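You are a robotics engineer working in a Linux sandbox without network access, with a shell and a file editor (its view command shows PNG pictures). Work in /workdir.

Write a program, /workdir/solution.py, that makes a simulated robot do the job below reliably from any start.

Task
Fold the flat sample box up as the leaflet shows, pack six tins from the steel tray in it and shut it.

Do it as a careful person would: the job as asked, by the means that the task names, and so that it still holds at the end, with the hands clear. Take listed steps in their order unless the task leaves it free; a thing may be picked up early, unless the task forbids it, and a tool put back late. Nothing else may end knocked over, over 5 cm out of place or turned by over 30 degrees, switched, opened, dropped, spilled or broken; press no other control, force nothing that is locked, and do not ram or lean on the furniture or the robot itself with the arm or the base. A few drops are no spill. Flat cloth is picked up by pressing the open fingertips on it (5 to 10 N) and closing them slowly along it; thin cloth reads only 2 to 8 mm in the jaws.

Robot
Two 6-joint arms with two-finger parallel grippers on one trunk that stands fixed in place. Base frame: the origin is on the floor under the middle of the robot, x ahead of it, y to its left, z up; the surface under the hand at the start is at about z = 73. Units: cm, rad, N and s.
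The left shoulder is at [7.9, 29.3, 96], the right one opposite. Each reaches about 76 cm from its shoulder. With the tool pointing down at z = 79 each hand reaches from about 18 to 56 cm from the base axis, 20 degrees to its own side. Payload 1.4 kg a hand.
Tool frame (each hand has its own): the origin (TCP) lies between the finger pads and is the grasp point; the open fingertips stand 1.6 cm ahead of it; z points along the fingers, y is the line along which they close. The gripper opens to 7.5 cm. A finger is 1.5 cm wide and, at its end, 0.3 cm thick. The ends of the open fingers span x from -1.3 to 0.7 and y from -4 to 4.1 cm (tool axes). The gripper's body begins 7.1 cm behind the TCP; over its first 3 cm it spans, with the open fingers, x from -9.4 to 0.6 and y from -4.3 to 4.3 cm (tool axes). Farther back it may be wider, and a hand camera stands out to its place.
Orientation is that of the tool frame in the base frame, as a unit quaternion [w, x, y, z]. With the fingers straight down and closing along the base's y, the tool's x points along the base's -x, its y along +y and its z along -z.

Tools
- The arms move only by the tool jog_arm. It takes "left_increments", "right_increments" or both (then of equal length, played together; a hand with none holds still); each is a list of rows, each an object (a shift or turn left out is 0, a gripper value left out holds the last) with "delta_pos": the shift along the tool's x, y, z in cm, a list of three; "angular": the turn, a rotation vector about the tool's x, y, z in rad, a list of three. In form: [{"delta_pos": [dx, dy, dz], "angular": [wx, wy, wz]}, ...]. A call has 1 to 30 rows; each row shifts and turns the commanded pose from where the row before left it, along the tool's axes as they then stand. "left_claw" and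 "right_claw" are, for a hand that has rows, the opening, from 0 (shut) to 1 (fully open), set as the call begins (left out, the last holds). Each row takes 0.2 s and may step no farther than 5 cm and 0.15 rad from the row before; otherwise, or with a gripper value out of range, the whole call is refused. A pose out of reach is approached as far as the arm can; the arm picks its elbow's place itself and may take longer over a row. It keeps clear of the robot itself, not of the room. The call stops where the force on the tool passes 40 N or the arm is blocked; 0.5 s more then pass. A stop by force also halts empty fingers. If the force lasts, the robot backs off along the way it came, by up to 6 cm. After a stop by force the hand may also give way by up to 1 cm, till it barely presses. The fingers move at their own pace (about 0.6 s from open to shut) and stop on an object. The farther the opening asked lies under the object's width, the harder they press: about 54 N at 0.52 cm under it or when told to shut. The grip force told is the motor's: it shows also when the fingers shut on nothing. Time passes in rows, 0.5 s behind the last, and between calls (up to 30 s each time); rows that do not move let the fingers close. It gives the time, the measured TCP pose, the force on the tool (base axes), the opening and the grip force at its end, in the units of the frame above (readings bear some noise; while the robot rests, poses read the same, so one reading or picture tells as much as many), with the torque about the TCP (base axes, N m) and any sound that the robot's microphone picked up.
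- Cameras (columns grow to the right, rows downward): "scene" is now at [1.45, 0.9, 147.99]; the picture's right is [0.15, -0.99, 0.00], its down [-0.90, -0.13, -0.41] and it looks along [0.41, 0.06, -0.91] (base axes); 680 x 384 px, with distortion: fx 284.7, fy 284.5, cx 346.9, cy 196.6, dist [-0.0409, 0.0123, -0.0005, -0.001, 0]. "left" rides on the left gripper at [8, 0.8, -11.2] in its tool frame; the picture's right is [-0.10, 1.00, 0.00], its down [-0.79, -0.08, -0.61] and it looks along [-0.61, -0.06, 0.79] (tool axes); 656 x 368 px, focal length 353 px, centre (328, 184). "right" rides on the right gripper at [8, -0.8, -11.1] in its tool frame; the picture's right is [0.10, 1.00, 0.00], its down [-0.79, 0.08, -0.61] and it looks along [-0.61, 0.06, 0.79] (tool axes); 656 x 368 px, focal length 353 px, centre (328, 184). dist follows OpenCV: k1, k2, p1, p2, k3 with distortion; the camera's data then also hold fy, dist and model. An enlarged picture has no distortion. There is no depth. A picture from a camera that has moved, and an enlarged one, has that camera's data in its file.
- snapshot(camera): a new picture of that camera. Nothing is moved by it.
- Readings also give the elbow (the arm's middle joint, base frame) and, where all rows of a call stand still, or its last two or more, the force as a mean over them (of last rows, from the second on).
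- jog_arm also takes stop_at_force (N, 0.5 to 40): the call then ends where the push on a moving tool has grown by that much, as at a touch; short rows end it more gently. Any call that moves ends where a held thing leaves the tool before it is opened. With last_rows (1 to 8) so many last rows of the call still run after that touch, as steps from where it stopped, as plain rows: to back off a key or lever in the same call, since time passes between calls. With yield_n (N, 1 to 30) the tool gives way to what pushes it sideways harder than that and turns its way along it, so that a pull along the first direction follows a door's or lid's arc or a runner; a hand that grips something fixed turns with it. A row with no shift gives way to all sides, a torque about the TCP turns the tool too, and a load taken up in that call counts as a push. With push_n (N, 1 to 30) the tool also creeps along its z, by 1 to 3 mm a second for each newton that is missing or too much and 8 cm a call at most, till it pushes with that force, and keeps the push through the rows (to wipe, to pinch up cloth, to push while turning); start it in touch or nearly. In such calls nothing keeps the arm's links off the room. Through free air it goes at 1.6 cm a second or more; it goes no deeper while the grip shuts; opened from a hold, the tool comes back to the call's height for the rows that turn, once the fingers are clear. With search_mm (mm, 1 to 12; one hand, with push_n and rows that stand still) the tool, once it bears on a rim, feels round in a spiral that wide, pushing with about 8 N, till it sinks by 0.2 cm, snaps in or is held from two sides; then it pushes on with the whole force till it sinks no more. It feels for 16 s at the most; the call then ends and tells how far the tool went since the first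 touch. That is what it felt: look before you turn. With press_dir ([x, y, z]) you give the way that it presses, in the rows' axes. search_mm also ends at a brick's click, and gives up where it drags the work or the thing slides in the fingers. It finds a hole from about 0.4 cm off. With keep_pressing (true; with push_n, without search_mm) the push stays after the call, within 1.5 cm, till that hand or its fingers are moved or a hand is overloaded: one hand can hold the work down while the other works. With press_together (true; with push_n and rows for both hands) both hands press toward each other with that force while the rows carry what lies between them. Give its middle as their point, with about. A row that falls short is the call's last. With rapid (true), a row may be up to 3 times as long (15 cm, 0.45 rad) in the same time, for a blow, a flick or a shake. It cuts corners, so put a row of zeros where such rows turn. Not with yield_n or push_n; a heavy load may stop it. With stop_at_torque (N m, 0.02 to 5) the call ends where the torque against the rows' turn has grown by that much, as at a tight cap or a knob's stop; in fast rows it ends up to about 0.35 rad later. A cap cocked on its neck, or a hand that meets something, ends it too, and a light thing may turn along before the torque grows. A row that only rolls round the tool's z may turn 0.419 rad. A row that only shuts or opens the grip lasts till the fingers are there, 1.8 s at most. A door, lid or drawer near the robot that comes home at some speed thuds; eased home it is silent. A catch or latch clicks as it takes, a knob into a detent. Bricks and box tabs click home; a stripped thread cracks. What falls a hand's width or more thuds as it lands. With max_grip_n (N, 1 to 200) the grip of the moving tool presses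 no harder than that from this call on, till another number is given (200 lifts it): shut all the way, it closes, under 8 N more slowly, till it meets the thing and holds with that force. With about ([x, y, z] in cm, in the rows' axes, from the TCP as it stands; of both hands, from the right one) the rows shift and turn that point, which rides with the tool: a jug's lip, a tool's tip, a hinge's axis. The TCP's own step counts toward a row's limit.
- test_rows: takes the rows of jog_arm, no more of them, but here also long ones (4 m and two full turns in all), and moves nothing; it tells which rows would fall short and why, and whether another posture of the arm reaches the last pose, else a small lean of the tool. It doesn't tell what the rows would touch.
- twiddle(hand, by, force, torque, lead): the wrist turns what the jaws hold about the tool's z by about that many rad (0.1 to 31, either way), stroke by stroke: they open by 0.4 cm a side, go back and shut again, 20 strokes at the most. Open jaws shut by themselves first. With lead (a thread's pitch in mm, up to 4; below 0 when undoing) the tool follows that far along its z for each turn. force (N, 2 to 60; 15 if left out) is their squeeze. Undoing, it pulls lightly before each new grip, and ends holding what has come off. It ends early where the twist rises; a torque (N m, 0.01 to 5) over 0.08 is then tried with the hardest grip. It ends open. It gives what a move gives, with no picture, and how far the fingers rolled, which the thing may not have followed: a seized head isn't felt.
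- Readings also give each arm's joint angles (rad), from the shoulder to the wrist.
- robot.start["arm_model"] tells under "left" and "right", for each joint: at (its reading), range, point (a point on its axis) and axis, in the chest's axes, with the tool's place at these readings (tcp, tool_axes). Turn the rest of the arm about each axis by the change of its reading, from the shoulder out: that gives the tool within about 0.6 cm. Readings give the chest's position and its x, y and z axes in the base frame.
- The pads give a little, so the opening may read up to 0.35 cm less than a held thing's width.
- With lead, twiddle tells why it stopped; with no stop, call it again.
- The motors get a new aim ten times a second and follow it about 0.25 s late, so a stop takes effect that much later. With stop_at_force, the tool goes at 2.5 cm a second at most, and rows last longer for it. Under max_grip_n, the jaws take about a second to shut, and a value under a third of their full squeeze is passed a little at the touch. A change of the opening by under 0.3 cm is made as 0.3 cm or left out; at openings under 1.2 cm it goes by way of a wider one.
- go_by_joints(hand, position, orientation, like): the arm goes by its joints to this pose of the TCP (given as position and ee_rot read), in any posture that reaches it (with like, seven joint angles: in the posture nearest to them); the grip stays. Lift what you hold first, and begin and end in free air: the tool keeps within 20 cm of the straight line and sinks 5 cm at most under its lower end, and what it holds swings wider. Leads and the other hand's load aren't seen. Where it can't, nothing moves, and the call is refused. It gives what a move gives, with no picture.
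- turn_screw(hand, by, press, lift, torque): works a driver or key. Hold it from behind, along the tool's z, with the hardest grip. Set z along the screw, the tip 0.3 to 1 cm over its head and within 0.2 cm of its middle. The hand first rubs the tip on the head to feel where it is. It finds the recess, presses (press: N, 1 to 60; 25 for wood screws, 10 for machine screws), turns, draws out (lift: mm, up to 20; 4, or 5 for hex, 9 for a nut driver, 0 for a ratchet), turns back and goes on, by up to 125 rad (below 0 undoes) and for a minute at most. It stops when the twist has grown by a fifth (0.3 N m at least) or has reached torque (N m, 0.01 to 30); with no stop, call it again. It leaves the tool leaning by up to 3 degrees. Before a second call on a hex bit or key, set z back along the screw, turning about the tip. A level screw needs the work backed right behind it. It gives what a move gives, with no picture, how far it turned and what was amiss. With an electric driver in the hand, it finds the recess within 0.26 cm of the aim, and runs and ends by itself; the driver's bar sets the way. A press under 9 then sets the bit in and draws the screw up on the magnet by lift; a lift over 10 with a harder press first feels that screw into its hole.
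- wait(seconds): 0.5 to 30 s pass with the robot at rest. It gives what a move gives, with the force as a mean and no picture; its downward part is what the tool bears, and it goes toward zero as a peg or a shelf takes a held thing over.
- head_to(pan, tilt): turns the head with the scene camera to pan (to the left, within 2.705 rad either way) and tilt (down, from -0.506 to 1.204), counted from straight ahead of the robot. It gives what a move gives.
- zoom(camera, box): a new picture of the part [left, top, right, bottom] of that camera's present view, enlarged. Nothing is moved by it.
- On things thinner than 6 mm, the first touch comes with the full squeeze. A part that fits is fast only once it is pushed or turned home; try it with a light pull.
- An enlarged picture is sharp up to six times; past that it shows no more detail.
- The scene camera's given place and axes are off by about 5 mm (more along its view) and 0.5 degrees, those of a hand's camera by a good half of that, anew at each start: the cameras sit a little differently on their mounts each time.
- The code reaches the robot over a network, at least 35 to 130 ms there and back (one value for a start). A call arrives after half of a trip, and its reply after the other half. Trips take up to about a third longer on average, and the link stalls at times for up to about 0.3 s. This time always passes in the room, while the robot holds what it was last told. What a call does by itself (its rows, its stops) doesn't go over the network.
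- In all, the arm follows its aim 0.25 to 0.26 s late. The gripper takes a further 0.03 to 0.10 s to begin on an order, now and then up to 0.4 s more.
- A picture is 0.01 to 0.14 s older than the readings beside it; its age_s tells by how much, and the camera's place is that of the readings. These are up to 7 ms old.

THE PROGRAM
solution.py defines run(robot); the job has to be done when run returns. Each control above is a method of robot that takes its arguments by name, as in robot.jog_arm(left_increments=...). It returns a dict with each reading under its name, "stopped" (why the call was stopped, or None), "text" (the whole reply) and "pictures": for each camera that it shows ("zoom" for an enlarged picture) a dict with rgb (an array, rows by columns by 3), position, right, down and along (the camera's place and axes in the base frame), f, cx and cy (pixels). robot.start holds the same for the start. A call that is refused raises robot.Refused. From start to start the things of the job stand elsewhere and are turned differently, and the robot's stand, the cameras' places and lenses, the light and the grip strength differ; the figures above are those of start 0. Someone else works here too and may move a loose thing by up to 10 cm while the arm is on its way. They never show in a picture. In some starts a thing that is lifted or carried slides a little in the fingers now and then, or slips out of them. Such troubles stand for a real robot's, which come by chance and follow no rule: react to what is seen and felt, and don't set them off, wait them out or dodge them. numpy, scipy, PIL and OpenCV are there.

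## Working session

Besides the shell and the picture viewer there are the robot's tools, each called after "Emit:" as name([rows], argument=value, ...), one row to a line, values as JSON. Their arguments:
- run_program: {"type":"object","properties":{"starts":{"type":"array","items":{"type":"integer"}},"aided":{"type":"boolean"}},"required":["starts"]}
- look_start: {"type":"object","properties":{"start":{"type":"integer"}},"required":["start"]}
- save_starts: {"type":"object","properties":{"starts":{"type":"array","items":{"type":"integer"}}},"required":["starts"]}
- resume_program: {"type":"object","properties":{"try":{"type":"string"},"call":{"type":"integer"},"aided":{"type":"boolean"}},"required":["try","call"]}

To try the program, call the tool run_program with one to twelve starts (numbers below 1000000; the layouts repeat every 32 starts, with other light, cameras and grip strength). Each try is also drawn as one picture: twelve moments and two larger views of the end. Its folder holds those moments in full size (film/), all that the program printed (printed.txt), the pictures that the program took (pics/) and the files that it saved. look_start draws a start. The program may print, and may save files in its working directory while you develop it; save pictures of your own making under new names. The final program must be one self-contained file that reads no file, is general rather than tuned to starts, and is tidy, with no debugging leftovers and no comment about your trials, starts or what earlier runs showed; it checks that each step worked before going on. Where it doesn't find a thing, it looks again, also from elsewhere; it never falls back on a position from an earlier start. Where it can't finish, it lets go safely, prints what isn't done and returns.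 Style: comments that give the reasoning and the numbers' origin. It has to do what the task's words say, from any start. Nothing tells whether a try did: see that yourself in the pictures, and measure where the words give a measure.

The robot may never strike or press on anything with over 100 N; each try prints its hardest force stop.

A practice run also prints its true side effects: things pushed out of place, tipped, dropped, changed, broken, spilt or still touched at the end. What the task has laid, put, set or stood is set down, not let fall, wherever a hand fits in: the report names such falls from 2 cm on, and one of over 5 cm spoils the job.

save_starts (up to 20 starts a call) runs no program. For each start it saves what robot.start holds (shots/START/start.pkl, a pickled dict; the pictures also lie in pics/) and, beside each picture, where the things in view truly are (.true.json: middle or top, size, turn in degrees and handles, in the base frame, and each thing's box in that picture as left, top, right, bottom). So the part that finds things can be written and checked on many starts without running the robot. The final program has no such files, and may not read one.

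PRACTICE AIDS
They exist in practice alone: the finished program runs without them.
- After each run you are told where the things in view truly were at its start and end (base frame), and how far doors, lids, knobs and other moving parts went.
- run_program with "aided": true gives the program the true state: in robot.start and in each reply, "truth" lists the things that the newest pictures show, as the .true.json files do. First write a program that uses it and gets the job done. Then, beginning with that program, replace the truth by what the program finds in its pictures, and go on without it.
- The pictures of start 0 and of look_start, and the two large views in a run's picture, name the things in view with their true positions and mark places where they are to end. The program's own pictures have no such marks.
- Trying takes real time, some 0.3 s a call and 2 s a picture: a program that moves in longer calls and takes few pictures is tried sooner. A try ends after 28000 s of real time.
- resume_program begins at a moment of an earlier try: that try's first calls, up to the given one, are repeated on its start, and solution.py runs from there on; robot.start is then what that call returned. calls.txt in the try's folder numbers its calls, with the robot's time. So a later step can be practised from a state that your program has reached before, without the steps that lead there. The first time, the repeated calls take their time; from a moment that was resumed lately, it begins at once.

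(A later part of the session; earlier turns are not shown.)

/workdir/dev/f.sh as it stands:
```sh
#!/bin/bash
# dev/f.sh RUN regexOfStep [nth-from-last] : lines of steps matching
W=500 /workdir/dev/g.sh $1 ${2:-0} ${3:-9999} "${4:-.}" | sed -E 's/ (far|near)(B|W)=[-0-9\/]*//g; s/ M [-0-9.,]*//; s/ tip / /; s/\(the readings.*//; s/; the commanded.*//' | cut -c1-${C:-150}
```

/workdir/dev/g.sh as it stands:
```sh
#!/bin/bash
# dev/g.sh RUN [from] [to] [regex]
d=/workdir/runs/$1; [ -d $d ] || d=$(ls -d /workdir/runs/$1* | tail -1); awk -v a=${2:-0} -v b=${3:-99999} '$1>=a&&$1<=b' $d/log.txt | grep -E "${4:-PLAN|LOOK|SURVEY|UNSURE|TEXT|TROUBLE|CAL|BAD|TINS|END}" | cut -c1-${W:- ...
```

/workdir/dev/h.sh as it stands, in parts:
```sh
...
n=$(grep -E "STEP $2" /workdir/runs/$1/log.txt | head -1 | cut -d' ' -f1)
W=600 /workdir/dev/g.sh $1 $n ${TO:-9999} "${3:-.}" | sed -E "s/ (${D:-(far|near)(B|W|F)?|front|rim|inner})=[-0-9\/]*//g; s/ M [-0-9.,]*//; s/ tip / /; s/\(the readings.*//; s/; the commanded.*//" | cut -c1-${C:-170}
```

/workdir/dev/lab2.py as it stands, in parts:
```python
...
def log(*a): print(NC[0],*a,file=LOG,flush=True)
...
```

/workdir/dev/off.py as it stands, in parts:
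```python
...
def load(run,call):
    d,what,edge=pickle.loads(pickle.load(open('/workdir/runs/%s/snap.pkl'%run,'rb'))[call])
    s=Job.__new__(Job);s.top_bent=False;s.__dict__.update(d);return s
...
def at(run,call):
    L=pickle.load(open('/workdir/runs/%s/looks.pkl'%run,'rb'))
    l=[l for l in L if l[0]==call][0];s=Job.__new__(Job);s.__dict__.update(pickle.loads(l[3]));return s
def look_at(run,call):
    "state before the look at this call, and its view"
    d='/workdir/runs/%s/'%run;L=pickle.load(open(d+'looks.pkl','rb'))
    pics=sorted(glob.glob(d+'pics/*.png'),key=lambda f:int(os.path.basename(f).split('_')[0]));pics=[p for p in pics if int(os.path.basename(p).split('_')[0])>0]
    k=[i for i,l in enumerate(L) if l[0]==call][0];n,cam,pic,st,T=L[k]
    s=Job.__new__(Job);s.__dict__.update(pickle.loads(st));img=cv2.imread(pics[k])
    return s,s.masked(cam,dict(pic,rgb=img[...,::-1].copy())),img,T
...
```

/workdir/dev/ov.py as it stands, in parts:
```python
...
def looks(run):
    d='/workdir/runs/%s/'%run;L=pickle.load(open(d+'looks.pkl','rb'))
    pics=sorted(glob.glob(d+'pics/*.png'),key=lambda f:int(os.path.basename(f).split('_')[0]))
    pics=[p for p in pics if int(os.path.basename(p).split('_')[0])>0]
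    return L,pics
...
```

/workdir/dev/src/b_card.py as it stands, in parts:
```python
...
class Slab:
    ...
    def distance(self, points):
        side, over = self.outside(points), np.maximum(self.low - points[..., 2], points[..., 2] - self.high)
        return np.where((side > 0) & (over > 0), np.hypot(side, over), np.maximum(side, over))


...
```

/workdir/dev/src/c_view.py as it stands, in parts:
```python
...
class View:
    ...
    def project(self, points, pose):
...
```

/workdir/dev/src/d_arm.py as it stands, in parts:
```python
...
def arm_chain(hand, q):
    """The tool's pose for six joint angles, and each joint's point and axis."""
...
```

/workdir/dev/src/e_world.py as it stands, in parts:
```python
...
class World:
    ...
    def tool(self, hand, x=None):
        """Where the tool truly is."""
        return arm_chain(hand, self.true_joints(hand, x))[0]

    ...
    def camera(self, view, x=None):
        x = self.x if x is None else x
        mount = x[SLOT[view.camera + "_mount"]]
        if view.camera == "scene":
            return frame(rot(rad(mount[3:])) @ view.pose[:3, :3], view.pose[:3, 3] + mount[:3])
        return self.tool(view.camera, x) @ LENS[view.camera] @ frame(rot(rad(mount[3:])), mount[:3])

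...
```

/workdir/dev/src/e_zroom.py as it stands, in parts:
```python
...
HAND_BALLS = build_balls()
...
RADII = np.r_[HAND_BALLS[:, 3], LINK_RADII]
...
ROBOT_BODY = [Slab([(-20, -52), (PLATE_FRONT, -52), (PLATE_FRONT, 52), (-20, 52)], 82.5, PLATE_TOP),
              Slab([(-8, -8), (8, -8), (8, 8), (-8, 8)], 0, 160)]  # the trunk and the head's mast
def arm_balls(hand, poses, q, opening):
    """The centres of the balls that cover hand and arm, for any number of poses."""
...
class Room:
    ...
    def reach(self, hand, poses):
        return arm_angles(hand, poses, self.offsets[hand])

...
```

```bash
cd /workdir; for f in runs/06[4-6]*/log.txt; do grep -H -A2 "out of reach, app" $f | grep -v '^--' | sed -E "s/^runs\///; s/\/log.txt.//; s/ M [-0-9.,]*//; s/, approached as far as the arm can//" | cut -c1-190; done | awk '!s[$0]++' | head -100
```

```text
066_start11631 TEXT ['right hand out of reach: row 2 (row 2: the arm is stretched; short by 1.6 cm and 0.0 rad)']
066_start11631 r tip 0.5,49.3,5.6 z 0.24,0.39,-0.89 e 0.0,0.0,0.0 F 1,1,-2 w 4.46 41
066_start11631 TROUBLE a pose was out of reach ['pack', 'set_tin', 'carry', 'move', 'play']
066_start11649 TEXT ['right hand out of reach: row 2 (row 2: the arm is stretched; short by 0.8 cm and 0.0 rad)']
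066_start11649 r tip 2.5,49.3,7.2 z 0.26,0.41,-0.88 e 0.0,0.0,0.0 F -1,-1,0 w 4.46 44
066_start11649 TROUBLE a pose was out of reach ['pack', 'set_tin', 'carry', 'move', 'play']
066_start12674 TEXT ["left hand out of reach: row 1 (row 1: the arm can't take that pose from this posture; short by 0.7 cm and 0.017 rad)"]
066_start12674 l tip -0.1,2.9,7.7 z 0.40,-0.26,-0.88 e 0.0,0.0,0.0 F -2,4,3 w 4.46 40
066_start12674 TROUBLE a pose was out of reach ['pack', 'set_tin', 'move', 'play']
066_start12726 TEXT ["left hand out of reach: row 2 (row 2: the arm can't take that pose from this posture; short by 0.7 cm and 0.0 rad)"]
066_start12726 l tip 22.1,33.6,4.2 z -0.01,-0.25,-0.97 e 0.0,0.0,0.0 F 5,-0,-4 w 6.57 0
066_start12726 TROUBLE a pose was out of reach ['pack', 'pass_on', 'take_tin', 'move', 'play']
066_start12743 TEXT ["left hand out of reach: row 2 (row 2: the arm can't take that pose from this posture; short by 0.8 cm and 0.0 rad)"]
066_start12743 l tip 22.4,32.8,6.5 z 0.02,-0.26,-0.96 e 0.0,0.0,0.0 F -3,0,1 w 4.47 39
066_start12743 TROUBLE a pose was out of reach ['pack', 'pass_on', 'carry', 'move', 'play']
066_start12758 TEXT ["left hand out of reach: row 2 (row 2: the arm can't take that pose from this posture; short by 0.7 cm and 0.0 rad)"]
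066_start12758 l tip 22.5,34.1,5.7 z 0.20,0.17,-0.97 e 0.0,0.0,0.0 F 1,1,4 w 6.57 0
066_start12758 TROUBLE a pose was out of reach ['pack', 'pass_on', 'take_tin', 'move', 'play']
066_start12772 TEXT ["left hand out of reach: row 2 (row 2: the arm can't take that pose from this posture; short by 0.8 cm and 0.0 rad)"]
066_start12772 l tip 21.6,34.8,4.0 z 0.16,0.20,-0.97 e 0.0,0.0,0.0 F 4,-3,-2 w 6.57 0
066_start12772 TROUBLE a pose was out of reach ['pack', 'pass_on', 'take_tin', 'move', 'play']
066_start12786 TEXT ["left hand out of reach: row 2 (row 2: the arm can't take that pose from this posture; short by 0.8 cm and 0.0 rad)"]
066_start12786 l tip 22.0,34.8,4.7 z 0.17,0.19,-0.97 e 0.0,0.0,0.0 F 3,-1,-3 w 6.57 0
066_start12786 TROUBLE a pose was out of reach ['pack', 'pass_on', 'take_tin', 'move', 'play']
066_start16517 TEXT ["right hand out of reach: row 2 (row 2: the arm would meet the robot's body; short by 0.7 cm and 0.035 rad)"]
066_start16517 r tip -9.7,-19.6,-0.2 z 0.05,0.00,-1.00 e 0.0,0.0,0.0 F -0,3,15 w 7.42 0
066_start16517 TROUBLE a pose was out of reach ['fold_in_jaws', 'pinch', 'bear_down', 'play']
066_start16530 TEXT ["right hand out of reach: row 1 (row 1: the arm would meet the robot's body; short by 0.7 cm and 0.035 rad)"]
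066_start16530 r tip -9.7,-19.3,-0.1 z 0.04,0.01,-1.00 e 0.0,0.0,0.0 F 0,0,9 w 7.42 0
066_start16530 TROUBLE a pose was out of reach ['fold_in_jaws', 'pinch', 'bear_down', 'play']
066_start16540 TEXT ["right hand out of reach: row 2 (row 2: the arm would meet the robot's body; short by 0.8 cm and 0.0 rad)"]
066_start16540 r tip -9.7,-19.8,1.5 z 0.05,-0.00,-1.00 e 0.0,0.0,0.0 F 1,-1,-0 w 7.45 0
066_start16540 TROUBLE a pose was out of reach ['fold_in_jaws', 'pinch', 'move', 'play']
066_start16551 TEXT ["right hand out of reach: row 1 (row 1: the arm would meet the robot's body; short by 0.4 cm and 0.017 rad)"]
066_start16551 r tip -9.7,-19.7,1.7 z 0.05,-0.00,-1.00 e 0.0,0.0,0.0 F 4,1,-1 w 7.42 0
066_start16551 TROUBLE a pose was out of reach ['fold_in_jaws', 'pinch', 'move', 'play']
066_start16553 TEXT ["right hand out of reach: row 1 (row 1: the arm would meet the robot's body; short by 1.0 cm and 0.0 rad)"]
066_start16553 r tip -9.7,-19.7,2.0 z 0.06,-0.00,-1.00 e 0.0,0.0,0.0 F 2,-0,-3 w 7.45 0
066_start16554 r tip -1.6,-21.2,23.9 z -0.02,0.01,-1.00 e 0.2,0.0,-0.5 F -2,1,-2 w 7.45 0
066_start16561 TEXT ["right hand out of reach: row 2 (row 2: the arm would meet the robot's body; short by 0.7 cm and 0.0 rad)"]
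066_start16561 r tip -9.8,-19.4,1.5 z 0.04,0.00,-1.00 e 0.0,0.0,0.0 F 1,-1,3 w 7.45 0
066_start16561 TROUBLE a pose was out of reach ['fold_in_jaws', 'pinch', 'move', 'play']
066_start16571 TEXT ["right hand out of reach: row 2 (row 2: the arm would meet the robot's body; short by 1.0 cm and 0.0 rad)"]
066_start16571 r tip -9.6,-20.0,1.7 z 0.05,-0.00,-1.00 e 0.0,0.0,0.0 F 0,-1,-0 w 7.45 0
066_start16571 TROUBLE a pose was out of reach ['fold_in_jaws', 'pinch', 'move', 'play']
066_start16581 TEXT ["right hand out of reach: row 2 (row 2: the arm would meet the robot's body; short by 0.5 cm and 0.0 rad)"]
066_start16581 r tip -9.7,-19.7,1.5 z 0.04,-0.00,-1.00 e 0.0,0.0,0.0 F 2,-0,3 w 7.42 0
066_start16581 TROUBLE a pose was out of reach ['fold_in_jaws', 'pinch', 'move', 'play']
066_start16583 TEXT ["right hand out of reach: row 2 (row 2: the arm would meet the robot's body; short by 0.7 cm and 0.0 rad)"]
066_start16583 r tip -9.8,-19.7,3.2 z 0.04,0.00,-1.00 e 0.0,0.0,0.0 F 1,1,-3 w 7.45 0
066_start16584 r tip -1.6,-21.3,24.0 z -0.02,0.00,-1.00 e 0.2,0.1,-0.4 F -4,1,-3 w 7.45 0
066_start16591 TEXT ["right hand out of reach: row 2 (row 2: the arm would meet the robot's body; short by 0.7 cm and 0.0 rad)"]
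066_start16591 r tip -9.7,-19.8,1.7 z 0.05,-0.00,-1.00 e 0.0,0.0,0.0 F 1,-2,3 w 7.42 0
066_start16591 TROUBLE a pose was out of reach ['fold_in_jaws', 'pinch', 'move', 'play']
066_start16601 TEXT ["right hand out of reach: row 2 (row 2: the arm would meet the robot's body; short by 0.5 cm and 0.0 rad)"]
066_start16601 r tip -9.8,-19.4,1.3 z 0.03,-0.00,-1.00 e 0.0,0.0,0.0 F 1,-1,2 w 7.45 0
066_start16601 TROUBLE a pose was out of reach ['fold_in_jaws', 'pinch', 'move', 'play']
066_start16611 TEXT ["right hand out of reach: row 1 (row 1: the arm would meet the robot's body; short by 0.4 cm and 0.0 rad)"]
066_start16611 r tip -9.5,-19.9,1.7 z 0.06,-0.00,-1.00 e 0.0,0.0,0.0 F 4,-1,0 w 7.42 0
066_start16611 TROUBLE a pose was out of reach ['fold_in_jaws', 'pinch', 'move', 'play']
066_start21836 TEXT ["right hand out of reach: row 2 (row 2: the arm can't take that pose from this posture; short by 1.6 cm and 0.0 rad)"]
066_start21836 r tip -9.3,44.4,5.7 z -0.03,0.26,-0.96 e 0.0,0.0,0.0 F -0,-2,1 w 4.45 45
066_start21836 TROUBLE a pose was out of reach ['pack', 'set_tin', 'carry', 'move', 'play']
066_start27183 TEXT ['right hand out of reach: row 15 (row 15: joint 4 at its end (1 is at the shoulder); short by 0.4 cm and 0.017 rad)']
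066_start27183 r tip -15.7,-23.4,25.0 z -0.02,-0.02,-1.00 e 0.0,0.0,0.0 F 3,-2,1 w 7.45 0
066_start27185 SURVEY  301/304 w25/979 s288 box 44.4,-20.5,4.5 42.9,-21.1,4.0 far=19 near=78/79 nearF=-3 nearB=-3/-3
066_start5260 TEXT ["left hand out of reach: row 6 (row 6: the arm would meet the robot's body; short by 0.7 cm and 0.035 rad)"]
066_start5260 l tip -5.6,15.0,0.2 z -0.13,-0.66,-0.74 e 0.0,0.0,0.0 F 0,-2,8 w 0.0 41
066_start5260 TROUBLE a pose was out of reach ['fold_ear', 'hold', 'bear_down', 'play']
066_start5274 TEXT ["left hand out of reach: row 4 (row 4: the arm would meet the robot's body; short by 0.7 cm and 0.035 rad)"]
066_start5274 l tip -5.3,14.9,0.5 z -0.12,-0.66,-0.75 e 0.0,0.0,0.0 F -0,-3,2 w 0.0 42
066_start5274 TROUBLE a pose was out of reach ['fold_ear', 'hold', 'bear_down', 'play']
066_start5288 TEXT ["left hand out of reach: row 4 (row 4: the arm would meet the robot's body; short by 0.6 cm and 0.017 rad)"]
066_start5288 l tip -5.1,14.8,0.4 z -0.12,-0.66,-0.74 e 0.0,0.0,0.0 F 1,-3,5 w 0.0 42
066_start5288 TROUBLE a pose was out of reach ['fold_ear', 'hold', 'bear_down', 'play']
066_start5303 TEXT ["left hand out of reach: row 3 (row 3: the arm would meet the robot's body; short by 0.8 cm and 0.035 rad)"]
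066_start5303 l tip -4.8,14.5,0.5 z -0.12,-0.66,-0.74 e 0.0,0.0,0.0 F 0,-1,0 w 0.0 42
066_start5303 TROUBLE a pose was out of reach ['fold_ear', 'hold', 'bear_down', 'play']
066_start5319 TEXT ["left hand out of reach: row 3 (row 3: the arm would meet the robot's body; short by 0.7 cm and 0.035 rad)"]
066_start5319 l tip -4.8,14.6,0.5 z -0.12,-0.67,-0.74 e 0.0,0.0,0.0 F -1,1,6 w 0.0 42
066_start5319 TROUBLE a pose was out of reach ['fold_ear', 'hold', 'bear_down', 'play']
066_start8758 TEXT ['right hand out of reach: row 2 (row 2: the arm is stretched; short by 1.5 cm and 0.0 rad)']
066_start8758 r tip 6.5,38.4,5.3 z 0.29,0.35,-0.89 e 0.0,0.0,0.0 F 2,2,-3 w 4.46 42
066_start8758 TROUBLE a pose was out of reach ['pack', 'set_tin', 'carry', 'move', 'play']
```

```bash
cd /workdir; cat > dev/t.py <<'E'
exec(open('/workdir/dev/off.py').read())
for run,call,hand in (('066_start12',674,'left'),('066_start12',726,'left'),('066_start12',743,'left'),('066_start12',758,'left'),('066_start11',631,'right'),('066_start8',758,'right'),('066_start21',836,'right'),('066_start16',517,'right'),('066_start16',540,'right'),('066_start5',260,'left'),('066_start5',288,'left')):
    L=pickle.load(open('/workdir/runs/%s/looks.pkl'%run,'rb'))
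    c=max(l[0] for l in L if l[0]<=call and l[1]==hand)
    s=at(run,c);q=s.world.joints[hand];T=arm_chain(hand,q)[0]
    print(run,call,c,'q',q.round(2),'off',s.room.offsets[hand].round(3) if np.ndim(s.room.offsets[hand]) else 0,'room',s.room.reach(hand,s.world.tool(hand))[1].round(3),'pos',T[:3,3].round(1),'z',T[:3,2].round(2),'x',T[:3,0].round(2))
    b=arm_balls(hand,T,q,s.world.opening[hand]);
    for sl in ROBOT_BODY:
        g=sl.distance(b)-RADII;k=np.argsort(g)[:12];print('     ',[(round(g[i],1),HAND_BALLS[i,[0,2]].round(0).tolist() if i<len(HAND_BALLS) else 'link%d'%(i-len(HAND_BALLS)),b[i].round(0).tolist()) for i in k[[0,5,11]]])
E
python3 dev/t.py
```

```text
066_start12 674 673 q [0.94 1.26 0.49 0.97 1.73 0.36] off [ 0.04 -0.03  0.04 -0.05  0.05  0.04] room 0.047 pos [ 41.4 -16.3  81.8] z [ 0.36 -0.23 -0.9 ] x [-0.78  0.46 -0.43]
      [(np.float64(1.0), 'link0', [11.0, 23.0, 98.0]), (np.float64(10.6), [8.0, -12.0], [31.0, -10.0, 90.0]), (np.float64(19.2), [-1.0, -8.0], [38.0, -17.0, 90.0])]
      [(np.float64(4.3), 'link1', [15.0, 18.0, 100.0]), (np.float64(15.1), 'link5', [28.0, 0.0, 105.0]), (np.float64(26.1), [1.0, -14.0], [36.0, -13.0, 94.0])]
066_start12 726 725 q [0.1  1.27 0.56 1.27 1.27 1.86] off [ 0.04 -0.03  0.04 -0.05  0.05  0.04] room 0.08 pos [59.5 15.7 81.4] z [ 0.01 -0.3  -0.95] x [ 0.18 -0.94  0.29]
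      [(np.float64(1.0), 'link0', [14.0, 29.0, 98.0]), (np.float64(24.5), 'link5', [43.0, 26.0, 104.0]), (np.float64(36.7), [-8.0, -8.0], [55.0, 25.0, 87.0])]
      [(np.float64(13.9), 'link2', [27.0, 28.0, 102.0]), (np.float64(30.1), 'link5', [43.0, 26.0, 104.0]), (np.float64(45.2), 'link8', [58.0, 25.0, 103.0])]
066_start12 743 738 q [0.1  1.27 0.58 1.24 1.27 1.86] off [ 0.04 -0.03  0.04 -0.05  0.05  0.04] room 0.091 pos [59.6 15.8 81. ] z [ 0.02 -0.3  -0.95] x [ 0.18 -0.94  0.3 ]
      [(np.float64(1.0), 'link0', [14.0, 29.0, 98.0]), (np.float64(24.4), 'link5', [43.0, 26.0, 103.0]), (np.float64(36.8), [-8.0, -8.0], [55.0, 25.0, 87.0])]
      [(np.float64(14.0), 'link2', [27.0, 28.0, 102.0]), (np.float64(30.1), 'link5', [43.0, 26.0, 103.0]), (np.float64(45.2), [-5.0, -6.0], [54.0, 21.0, 85.0])]
066_start12 758 757 q [ 0.39  1.27  0.56  1.28  1.76 -1.88] off [ 0.04 -0.03  0.04 -0.05  0.05  0.04] room 0.08 pos [59.3 16.3 80.5] z [ 0.1   0.17 -0.98] x [0.63 0.75 0.19]
      [(np.float64(0.9), 'link0', [14.0, 27.0, 98.0]), (np.float64(22.2), 'link5', [41.0, 16.0, 104.0]), (np.float64(34.2), [-6.0, -4.0], [52.0, 13.0, 84.0])]
      [(np.float64(10.5), 'link1', [20.0, 24.0, 100.0]), (np.float64(27.6), 'link5', [41.0, 16.0, 104.0]), (np.float64(42.3), [-6.0, -6.0], [51.0, 13.0, 85.0])]
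066_start11 631 626 q [ 1.12  1.23  0.61  0.79  1.5  -0.06] off [-0.    0.01 -0.    0.02  0.03 -0.03] room 0.09 pos [31.6 24.2 80.8] z [ 0.15  0.46 -0.87] x [-0.33 -0.81 -0.49]
      [(np.float64(1.2), 'link0', [10.0, -23.0, 98.0]), (np.float64(8.6), 'link4', [20.0, -1.0, 105.0]), (np.float64(10.0), [4.0, -14.0], [28.0, 15.0, 91.0])]
      [(np.float64(1.1), 'link2', [15.0, -11.0, 103.0]), (np.float64(9.3), 'link5', [22.0, 3.0, 104.0]), (np.float64(17.9), [-1.0, -8.0], [28.0, 22.0, 89.0])]
066_start8 758 753 q [ 0.93  1.31  0.47  0.83  1.52 -0.13] off [-0.01  0.01 -0.    0.04  0.    0.02] room 0.016 pos [42.2 19.5 81. ] z [ 0.26  0.45 -0.86] x [-0.4  -0.75 -0.52]
      [(np.float64(0.7), 'link0', [11.0, -23.0, 98.0]), (np.float64(12.0), 'link5', [28.0, 0.0, 103.0]), (np.float64(19.4), [-0.0, -6.0], [37.0, 19.0, 86.0])]
      [(np.float64(4.1), 'link1', [15.0, -18.0, 99.0]), (np.float64(15.3), 'link5', [28.0, 0.0, 103.0]), (np.float64(27.3), [4.0, -14.0], [37.0, 10.0, 90.0])]
066_start21 836 831 q [ 1.16  1.22  0.58  1.15  1.4  -0.47] off [-0.   -0.01  0.02 -0.04  0.01 -0.08] room 0.081 pos [26.1 18.7 80.7] z [-0.08  0.24 -0.97] x [ 0.07 -0.97 -0.24]
      [(np.float64(1.3), 'link0', [9.0, -22.0, 98.0]), (np.float64(4.3), [-3.0, -6.0], [22.0, 20.0, 87.0]), (np.float64(4.7), [-3.0, -4.0], [22.0, 20.0, 86.0])]
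      [(np.float64(0.2), 'link2', [14.0, -11.0, 103.0]), (np.float64(8.5), 'link0', [9.0, -22.0, 98.0]), (np.float64(13.0), [-0.0, -6.0], [22.0, 17.0, 87.0])]
066_start16 517 512 q [-0.42  0.2   2.64  0.34  1.56 -1.88] off [ 0.   -0.03  0.02 -0.06 -0.    0.09] room 0.177 pos [ 23.  -42.1  76.1] z [-0.04  0.03 -1.  ] x [-0.11 -0.99 -0.02]
      [(np.float64(0.9), [-0.0, -6.0], [18.0, -41.0, 82.0]), (np.float64(1.6), [-8.0, -6.0], [19.0, -34.0, 82.0]), (np.float64(2.3), [-3.0, -8.0], [21.0, -39.0, 85.0])]
      [(np.float64(17.4), 'link0', [9.0, -31.0, 102.0]), (np.float64(22.1), 'link5', [17.0, -35.0, 113.0]), (np.float64(25.2), [-8.0, -8.0], [27.0, -35.0, 84.0])]
066_start16 540 539 q [-0.44  0.21  2.63  0.34  1.57 -1.88] off [ 0.   -0.03  0.02 -0.06 -0.    0.09] room 0.174 pos [ 22.9 -42.5  76.1] z [-0.05  0.02 -1.  ] x [-0.12 -0.99 -0.01]
      [(np.float64(0.9), [-0.0, -6.0], [18.0, -42.0, 82.0]), (np.float64(1.7), [-8.0, -6.0], [19.0, -35.0, 82.0]), (np.float64(2.3), [-3.0, -8.0], [21.0, -39.0, 85.0])]
      [(np.float64(17.4), 'link0', [9.0, -31.0, 102.0]), (np.float64(22.4), 'link5', [18.0, -35.0, 113.0]), (np.float64(25.6), [-8.0, -8.0], [27.0, -35.0, 84.0])]
066_start5 260 254 q [ 1.    0.48  2.32 -0.37  1.17 -1.16] off [-0.03  0.04 -0.06  0.11  0.02 -0.09] room 0.742 pos [26.7 -7.6 79. ] z [-0.   -0.72 -0.69] x [ 0.68  0.51 -0.53]
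      [(np.float64(0.9), [-8.0, -8.0], [19.0, -4.0, 87.0]), (np.float64(3.7), 'link8', [21.0, 6.0, 98.0]), (np.float64(4.7), [-8.0, -6.0], [22.0, -8.0, 87.0])]
      [(np.float64(2.2), 'link4', [15.0, 16.0, 115.0]), (np.float64(6.6), 'link2', [12.0, 21.0, 114.0]), (np.float64(11.5), [-8.0, -6.0], [21.0, -7.0, 86.0])]
066_start5 288 284 q [ 0.98  0.43  2.42 -0.43  1.17 -1.18] off [-0.03  0.04 -0.06  0.11  0.02 -0.09] room 0.64 pos [26.2 -5.4 79.1] z [ 0.01 -0.73 -0.69] x [ 0.69  0.5  -0.52]
      [(np.float64(0.3), [-8.0, -8.0], [19.0, -2.0, 87.0]), (np.float64(3.1), [-4.0, -12.0], [23.0, 1.0, 90.0]), (np.float64(4.1), [-8.0, -6.0], [22.0, -6.0, 87.0])]
      [(np.float64(3.0), 'link5', [16.0, 15.0, 111.0]), (np.float64(7.3), 'link8', [20.0, 9.0, 98.0]), (np.float64(10.9), [-8.0, -6.0], [20.0, -5.0, 86.0])]
```

```bash
cd /workdir; cat > dev/t.py <<'E'
exec(open('/workdir/dev/off.py').read())
ims=[]
for run,call in (('066_start11',662),('066_start12',642),('066_start12',653),('066_start12',687)):
    s,view,img,T=look_at(run,call)
    pose=s.world.camera(view)
    for t in s.room.loose:
        ring=t+[0,0,1.1]+2.05*np.array([[np.cos(a),np.sin(a),0] for a in np.linspace(0,6.3,30)])
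        for p in view.project(ring,pose): cv2.circle(img,tuple(map(int,p)),1,(0,0,255),-1)
    img[view.bare>0]=img[view.bare>0]*0.7+np.array([60,0,0])
    ims.append(img)
cv2.imwrite('/tmp/o.png',np.vstack([np.hstack(ims[:2]),np.hstack(ims[2:])]))
E
python3 dev/t.py
```

```text
(no output)
```

View /tmp/o.png

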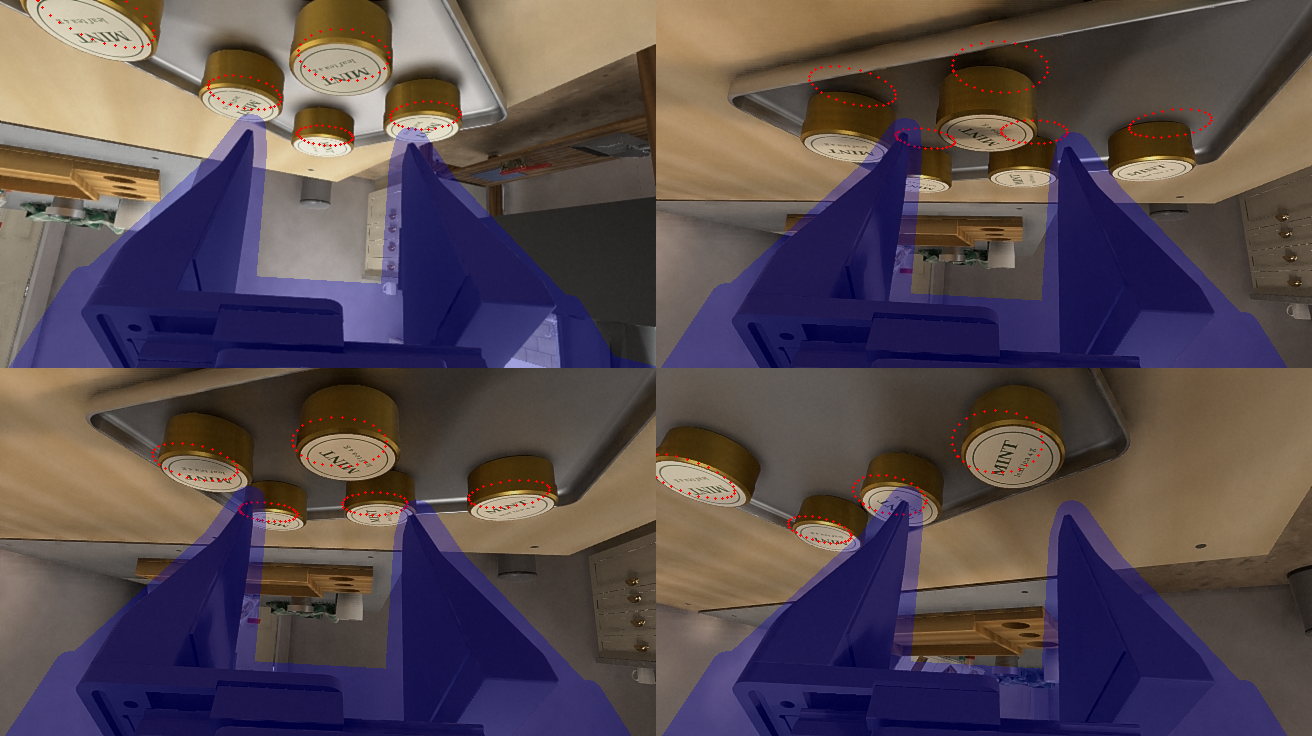

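```bash
cd /workdir; cat > dev/tins.py <<'E'
import sys,glob,re,numpy as np
for d in sorted(sum((glob.glob('/workdir/runs/%s*'%a) for a in sys.argv[1:]),[])):
    try: L=open(d+'/log.txt').read().split('\n')
    except: continue
    out=[];cur=None
    for l in L:
        w=l.split()
        if 'PLAN take' in l:
            p=np.array(eval(w[4]));z=np.array(eval(w[6]));y=np.array(eval(w[8]));x=np.cross(y,z)
            r=np.hypot(p[0]-6,p[1]-(30 if w[3]=='left' else -30))
            cur=['%s %s r%.0f t%+.0f'%(w[0],w[3][0],r,np.degrees(np.arcsin(np.clip(x[2],-1,1))))];out.append(cur)
        elif cur is not None:
            if 'SEEN 3' in l: cur.append('seen '+(l.split("'")[1] if "'" in l else '-'))
            elif 'TAKEN' in l: cur.append('in '+w[2].replace(',-0.00','').replace(',0.00',''))
            elif 'PLAN set' in l: cur.append('to '+w[4][:-4])
            elif 'SEEN 1.5' in l: cur.append('s'+(l.split("'")[1] if "'" in l else '-'))
            elif 'TROUBLE' in l: cur.append('!'+' '.join(w[2:8]));cur=None
            elif 'TINS' in l and 'packed' in l: cur.append('\n      => '+l.split('packed')[1].replace("'",""));cur=None
    if out:
        print(d.split('/')[-1]);last=None
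        for c in out: print('  ',' | '.join(c))
E
python3 dev/tins.py 066 | cut -c1-130
```

```text
066_start1
   751 r r60 t-28 | seen 0.17,-0.13 | in -0.11,1.22 | to 5.5,-3.3 | s-
   764 l r41 t+0 | seen 0.44,-0.46 | in -0.20,1.12
   776 r r43 t-0 | seen -0.15,0.36 | in -0.19,1.04 | to 0.0,-3.3 | s-
   790 l r48 t-0 | seen 0.37,-0.49 | in -0.22,1.13
   802 r r43 t-0 | seen -0.04,0.34 | in -0.28,1.03 | to -5.5,-3.3 | s-
   816 l r46 t-0 | seen 0.39,-0.56 | in -0.19,1.03
   828 r r43 t-15 | seen -0.27,0.37 | in -0.18,1.17 | to 5.5,2.6 | s-
   842 l r31 t-0 | seen 0.44,-0.33 | in -0.27,1.09
   854 r r43 t-0 | seen -0.05,0.30 | in -0.20,1.06 | to 0.0,2.6 | s-
   868 l r38 t+0 | seen 0.45,-0.45 | in -0.17,1.17
   880 r r43 t-0 | seen -0.25,0.11 | in -0.23,1.09 | to -5.5,2.6 | s- | 
      =>  [5.6,2.6, -5.5,2.4, -0.2,-3.1, 5.3,-3.4, -0.1,2.6, -5.8,-3.3]
066_start11
   610 r r60 t-28 | seen 0.43,0.55 | in -0.45,1.62 | to -5.5,-3.3 | s-
   624 r r60 t-28 | seen 0.30,1.12 | in 0.26,1.60 | to 5.5,-3.3 | !a pose was out of reach
   642 r r60 t-28 | seen 0.17,0.81 | in -0.23,1.58 | to 5.5,-3.3 | !a pose was out of reach
   660 r r61 t-40 | seen - | !a tin is not where it
   671 r r61 t-40 | seen - | !a tin is not where it
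   682 r r61 t-40 | seen - | !a tin is not where it
   715 r r61 t-40 | seen - | !a tin is not where it
   748 r r61 t-40 | seen - | !a tin is not where it
   759 r r61 t-40 | seen - | !a tin is not where it
066_start12
   626 r r56 t+15 | seen -0.73,0.20 | in -0.53,1.34 | to -5.5,-3.3 | s-
   640 r r62 t-40 | seen - | !a tin is not where it
   651 r r62 t-40 | seen -0.22,1.36 | in 0.20,1.34 | to 0.0,-3.3 | s-
   664 l r56 t-28 | seen 0.00,-1.05 | in 0.26,1.31 | to 0.0,2.6 | s- | !a pose was out of reach
   685 r r60 t-28 | seen -0.16,1.20 | !a finger came down on something
   709 r r61 t-40 | seen -0.12,1.98 | in 0.31,1.42 | to 5.5,-3.3 | s-
   722 l r56 t+15 | seen 1.27,-1.40 | !a pose was out of reach
   735 l r56 t+15 | seen 0.97,-1.60 | in -0.72,1.56 | !a pose was out of reach
   754 l r56 t+15 | seen 0.95,-1.54 | !a pose was out of reach
   768 l r56 t+15 | seen 1.00,-1.50 | !a pose was out of reach
   781 l r56 t+15 | seen 1.05,-1.38 | !a pose was out of reach
066_start15
   602 r r60 t-28 | seen -1.81,3.08 | in -0.02,1.34 | to 5.5,-3.3 | s-
   615 l r49 t+0 | seen -0.36,0.21 | in -0.22,1.34
   627 r r43 t+0 | seen -0.45,0.50 | in -0.29,1.27 | to -5.5,-3.3 | s-
   641 r r65 t-40 | seen -0.55,0.25 | in 0.45,1.41 | to 0.0,-3.3 | s-
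   654 r r56 t-28 | seen -0.83,0.49 | in -0.05,1.33 | to 5.5,2.6 | s-
   667 r r57 t-28 | seen -0.55,0.51 | in -0.00,1.29 | to 0.0,2.6 | s-
   680 l r34 t-0 | seen -0.44,-0.04 | in -0.19,1.15
   692 r r43 t+0 | seen -0.07,0.19 | in -0.31,1.05 | to -5.5,2.6 | s- | 
      =>  [-6.0,2.3, 5.0,2.5, -5.7,-3.7, -0.6,-3.3, 5.2,-3.4, -0.6,2.4]
066_start21
   777 r r53 t+0 | seen 0.43,-0.09 | in -0.22,1.00 | to 0.0,2.6 | s-
   790 r r60 t-28 | seen 0.28,0.45 | in 0.05,1.48 | to 5.5,-3.3 | s-
   803 r r47 t+0 | seen -0.02,0.50 | in -0.18,1.12 | to -5.5,2.6 | s-
   816 r r50 t+0 | seen 0.05,0.17 | in -0.17,1.37 | to 0.0,-3.3 | s-
   829 r r54 t-15 | seen 0.25,0.80 | in -0.25,1.14 | to 5.5,2.6 | !a pose was out of reach
066_start28
   620 r r51 t+0 | seen -0.10,0.20 | in -0.28,0.97 | to 0.0,2.6 | s-
   635 r r58 t-28 | seen -0.15,0.45 | in -0.10,1.28 | to 5.5,-3.3 | s-
   648 r r53 t+0 | seen - | !a tin is not where it
   660 r r55 t+15 | seen 0.09,0.07 | in -0.24,1.35 | to -5.5,-3.3 | s-
   673 r r56 t-28 | seen -0.11,0.57 | in 0.13,1.17 | to -5.5,2.6 | s-
   686 r r60 t-28 | seen -0.02,0.46 | in -0.09,1.19 | to 5.5,2.6 | s-
   699 r r63 t-40 | seen -0.07,0.79 | in 0.10,1.38 | to 0.0,-3.3 | s- | 
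      =>  [5.4,-3.4, -5.8,2.5, -0.6,2.6, -5.7,-2.9, -1.0,-3.1]
066_start3
   689 l r58 t-28 | seen -0.01,-0.44 | in 0.06,1.27
   701 r r45 t-15 | seen -0.46,0.83 | in -0.08,1.10 | to 5.5,-3.3 | s-
   716 l r51 t-0 | seen 0.04,-0.32 | in -0.07,1.11
   729 r r45 t-0 | seen -0.05,0.15 | in -0.20,1.28 | to 0.0,-3.3 | s-
   744 l r45 t+0 | seen 1.24,0.11 | !a finger came down on something
   758 l r48 t-28 | seen 0.12,-0.09 | in -0.07,1.34 | to -5.5,2.6 | s-
   771 l r62 t-40 | seen -1.18,-0.40 | in 0.57,1.54
   782 r r45 t-0 | seen 0.85,0.70 | in -0.38,0.98 | to -5.5,-3.3 | s-
   796 l r56 t+15 | seen 0.29,-0.19 | in -0.26,1.11
   809 r r45 t-15 | seen 0.24,0.86 | in 0.04,1.16 | to 5.5,2.6 | s-
   823 l r50 t-0 | seen 0.20,-0.53 | in -0.33,1.05
   835 r r45 t-15 | seen -0.11,0.76 | in -0.13,1.14 | to 0.0,2.6 | s- | 
      =>  [5.9,2.0, 0.3,2.5, 5.1,-2.9, -0.3,-2.8, -5.2,2.5, -5.8,-3.3]
066_start7
   679 r r57 t-28 | seen 0.13,0.41 | in -0.04,1.46 | to 5.5,-3.3 | s-
   692 r r65 t-40 | seen 0.39,0.43 | in 0.06,1.29 | to 0.0,2.6 | s-
   706 l r57 t-28 | seen -0.65,0.03 | in 0.21,1.41
   718 r r42 t+0 | seen 0.05,0.21 | in -0.29,1.07 | to -5.5,-3.3 | s-
   732 l r46 t+0 | seen -0.06,-0.04 | in -0.27,1.03
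   744 r r42 t-15 | seen 0.17,0.55 | in -0.18,1.37 | to 5.5,2.6 | s-
   758 r r60 t-28 | seen 0.25,0.61 | in 0.09,1.24 | to 0.0,-3.3 | s-
   772 l r52 t+0 | seen 0.05,-0.06 | in -0.25,1.21
   784 r r42 t+0 | seen -0.25,0.19 | in -0.17,1.18 | to -5.5,2.6 | s- | !the tin came down on something
   807 r r35 t-15 | seen 0.06,-0.14 | in -0.14,1.27 | to -5.5,2.6 | s-
   820 r r42 t+0 | seen 0.40,-0.02 | in -0.32,0.86 | to 0.0,2.6 | s- | 
      =>  [5.2,2.2, -0.0,2.5, 4.9,-3.6, -1.1,-4.2, -5.3,2.7, -5.9,-2.8]
066_start8
   721 r r63 t-40 | seen 0.03,-0.05 | in 0.02,1.12 | to 0.0,2.6 | s-
   735 l r54 t-15 | seen 1.19,0.04 | !stopped in row 2 (left hand):
   751 r r60 t-28 | seen 0.25,0.43 | in -0.43,1.38 | to -5.5,-3.3 | !a pose was out of reach
   771 l r38 t+0 | seen -0.50,0.26 | in -0.35,1.20
   782 r r44 t-15 | seen 0.65,0.55 | in -0.04,1.15 | to 5.5,-3.3 | s-
   796 r r61 t-40 | seen -0.24,0.66 | in 0.07,1.16 | to 0.0,-3.3 | s-
   810 l r54 t+0 | seen 0.50,-0.07 | in -0.42,1.52 | !stopped in row 2 (left hand):
   831 l r55 t+15 | seen -0.55,0.09 | in -0.62,1.56
   842 r r44 t-0 | seen 2.56,-0.44 | !the tin is not in the
   860 r r49 t-0 | seen 0.30,0.05 | in -0.15,1.36 | to -5.5,-3.3 | s-
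   873 l r43 t+0 | seen -0.54,0.55 | in -0.09,1.45
   885 r r44 t-28 | seen 0.83,0.33 | in 0.10,1.37 | to 5.5,2.6 | s-
   899 l r40 t+0 | seen -0.53,0.10 | in -0.34,1.28
   912 r r44 t-28 | seen 0.64,0.26 | in -0.18,1.15 | to -5.5,2.6 | s- | 
      =>  [-0.1,2.8, -5.6,2.3, 5.3,2.3, 4.8,-3.2, -5.9,-3.4, -1.1,-3.4]
```

```bash
cd /workdir; dev/f.sh 066_start12 638 643; dev/f.sh 066_start12 651 657; dev/f.sh 066_start12 685 690
```

```text
638 r -6.2,-3.3,1.1 z -0.27,-0.02,-0.96 e -0.0,0.2,-0.1 F -5,-1,2 w 4.49 41
639 r -6.3,-3.3,1.0 z -0.27,-0.02,-0.96 e -0.1,0.2,-0.1 F -4,-1,2 w 5.08 0
640 r -6.2,-3.3,7.5 z -0.27,-0.02,-0.96 e -0.1,0.1,-0.3 F -0,-0,-3 w 5.08 0
640 SET -5.65,-3.27,1.40
640 PLAN take right 52.3,11.4,74.5 z 0.11,0.63,-0.77 y -0.98,0.17,0.00
641 r 13.9,31.2,6.2 z 0.16,0.62,-0.76 e 0.3,0.1,-0.1 F -9,-6,-0 w 6.58 0
642 SEEN 3 []
642 TROUBLE a tin is not where it was ['pack', 'take_tin']
643 r 14.2,31.2,6.3 z 0.17,0.63,-0.76 e 0.3,0.0,0.0 F -10,-7,1 w 7.47 0
651 TINS 6 edge 28.8 tray 51,15,13 stand ['69,-52,94,0'] loose 5 packed ['-5.6,-2.8']
651 PLAN 6,-3:r 0,-3:r 6,3:r 0,3:lr -6,3:lr
651 PLAN take right 52.3,11.4,74.5 z 0.11,0.63,-0.77 y -0.98,0.17,0.00
652 r 14.3,30.9,6.1 z 0.17,0.61,-0.77 e 0.1,-0.2,-0.2 F -11,-5,1 w 6.58 0
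653 SEEN 3 ['-0.22,1.36']
654 r 14.2,32.4,4.3 z 0.16,0.62,-0.77 e 0.2,-0.1,-0.2 F 4,2,-1 w 6.58 0
655 r 14.2,32.6,1.6 z 0.16,0.62,-0.77 e 0.2,0.0,-0.1 F 11,4,1 w 6.57 0
656 r 14.0,32.6,1.4 z 0.16,0.62,-0.77 e 0.1,-0.0,-0.1 F 9,5,3 w 4.45 40
657 r 14.2,32.5,4.4 z 0.16,0.62,-0.76 e 0.1,-0.0,-0.3 F -9,-6,1 w 4.45 40
657 TAKEN 0.20,-0.00,1.34
657 PLAN set right 0.0,-3.3,1.4 z 0.64,0.05,-0.77 y -0.09,1.00,-0.00
685 TINS 6 edge 28.8 tray 51,15,13 stand ['69,-52,94,0'] loose 4 packed ['-5.5,-2.8', '-0.7,-3.4']
685 PLAN 6,-3:r 6,3:r 0,3:lr -6,3:lr
685 PLAN take right 43.2,17.2,74.5 z 0.23,0.41,-0.88 y -0.87,0.50,0.00
686 r 6.0,37.6,6.3 z 0.27,0.39,-0.88 e 0.4,0.0,0.1 F -8,-9,0 w 6.55 0
687 SEEN 3 ['-0.16,1.20']
688 r 6.0,39.1,4.8 z 0.27,0.40,-0.88 e 0.4,0.4,0.3 F -5,-4,2 w 6.55 0
689 r 4.0,37.0,1.4 z 0.22,0.33,-0.92 e -0.9,-1.0,0.4 F 3,2,15 w 6.54 0
689 TROUBLE a finger came down on something ['pack', 'take_tin']
690 r 4.5,37.5,1.6 z 0.23,0.34,-0.91 e 0.5,0.5,0.3 F -8,-9,3 w 7.5 0
```

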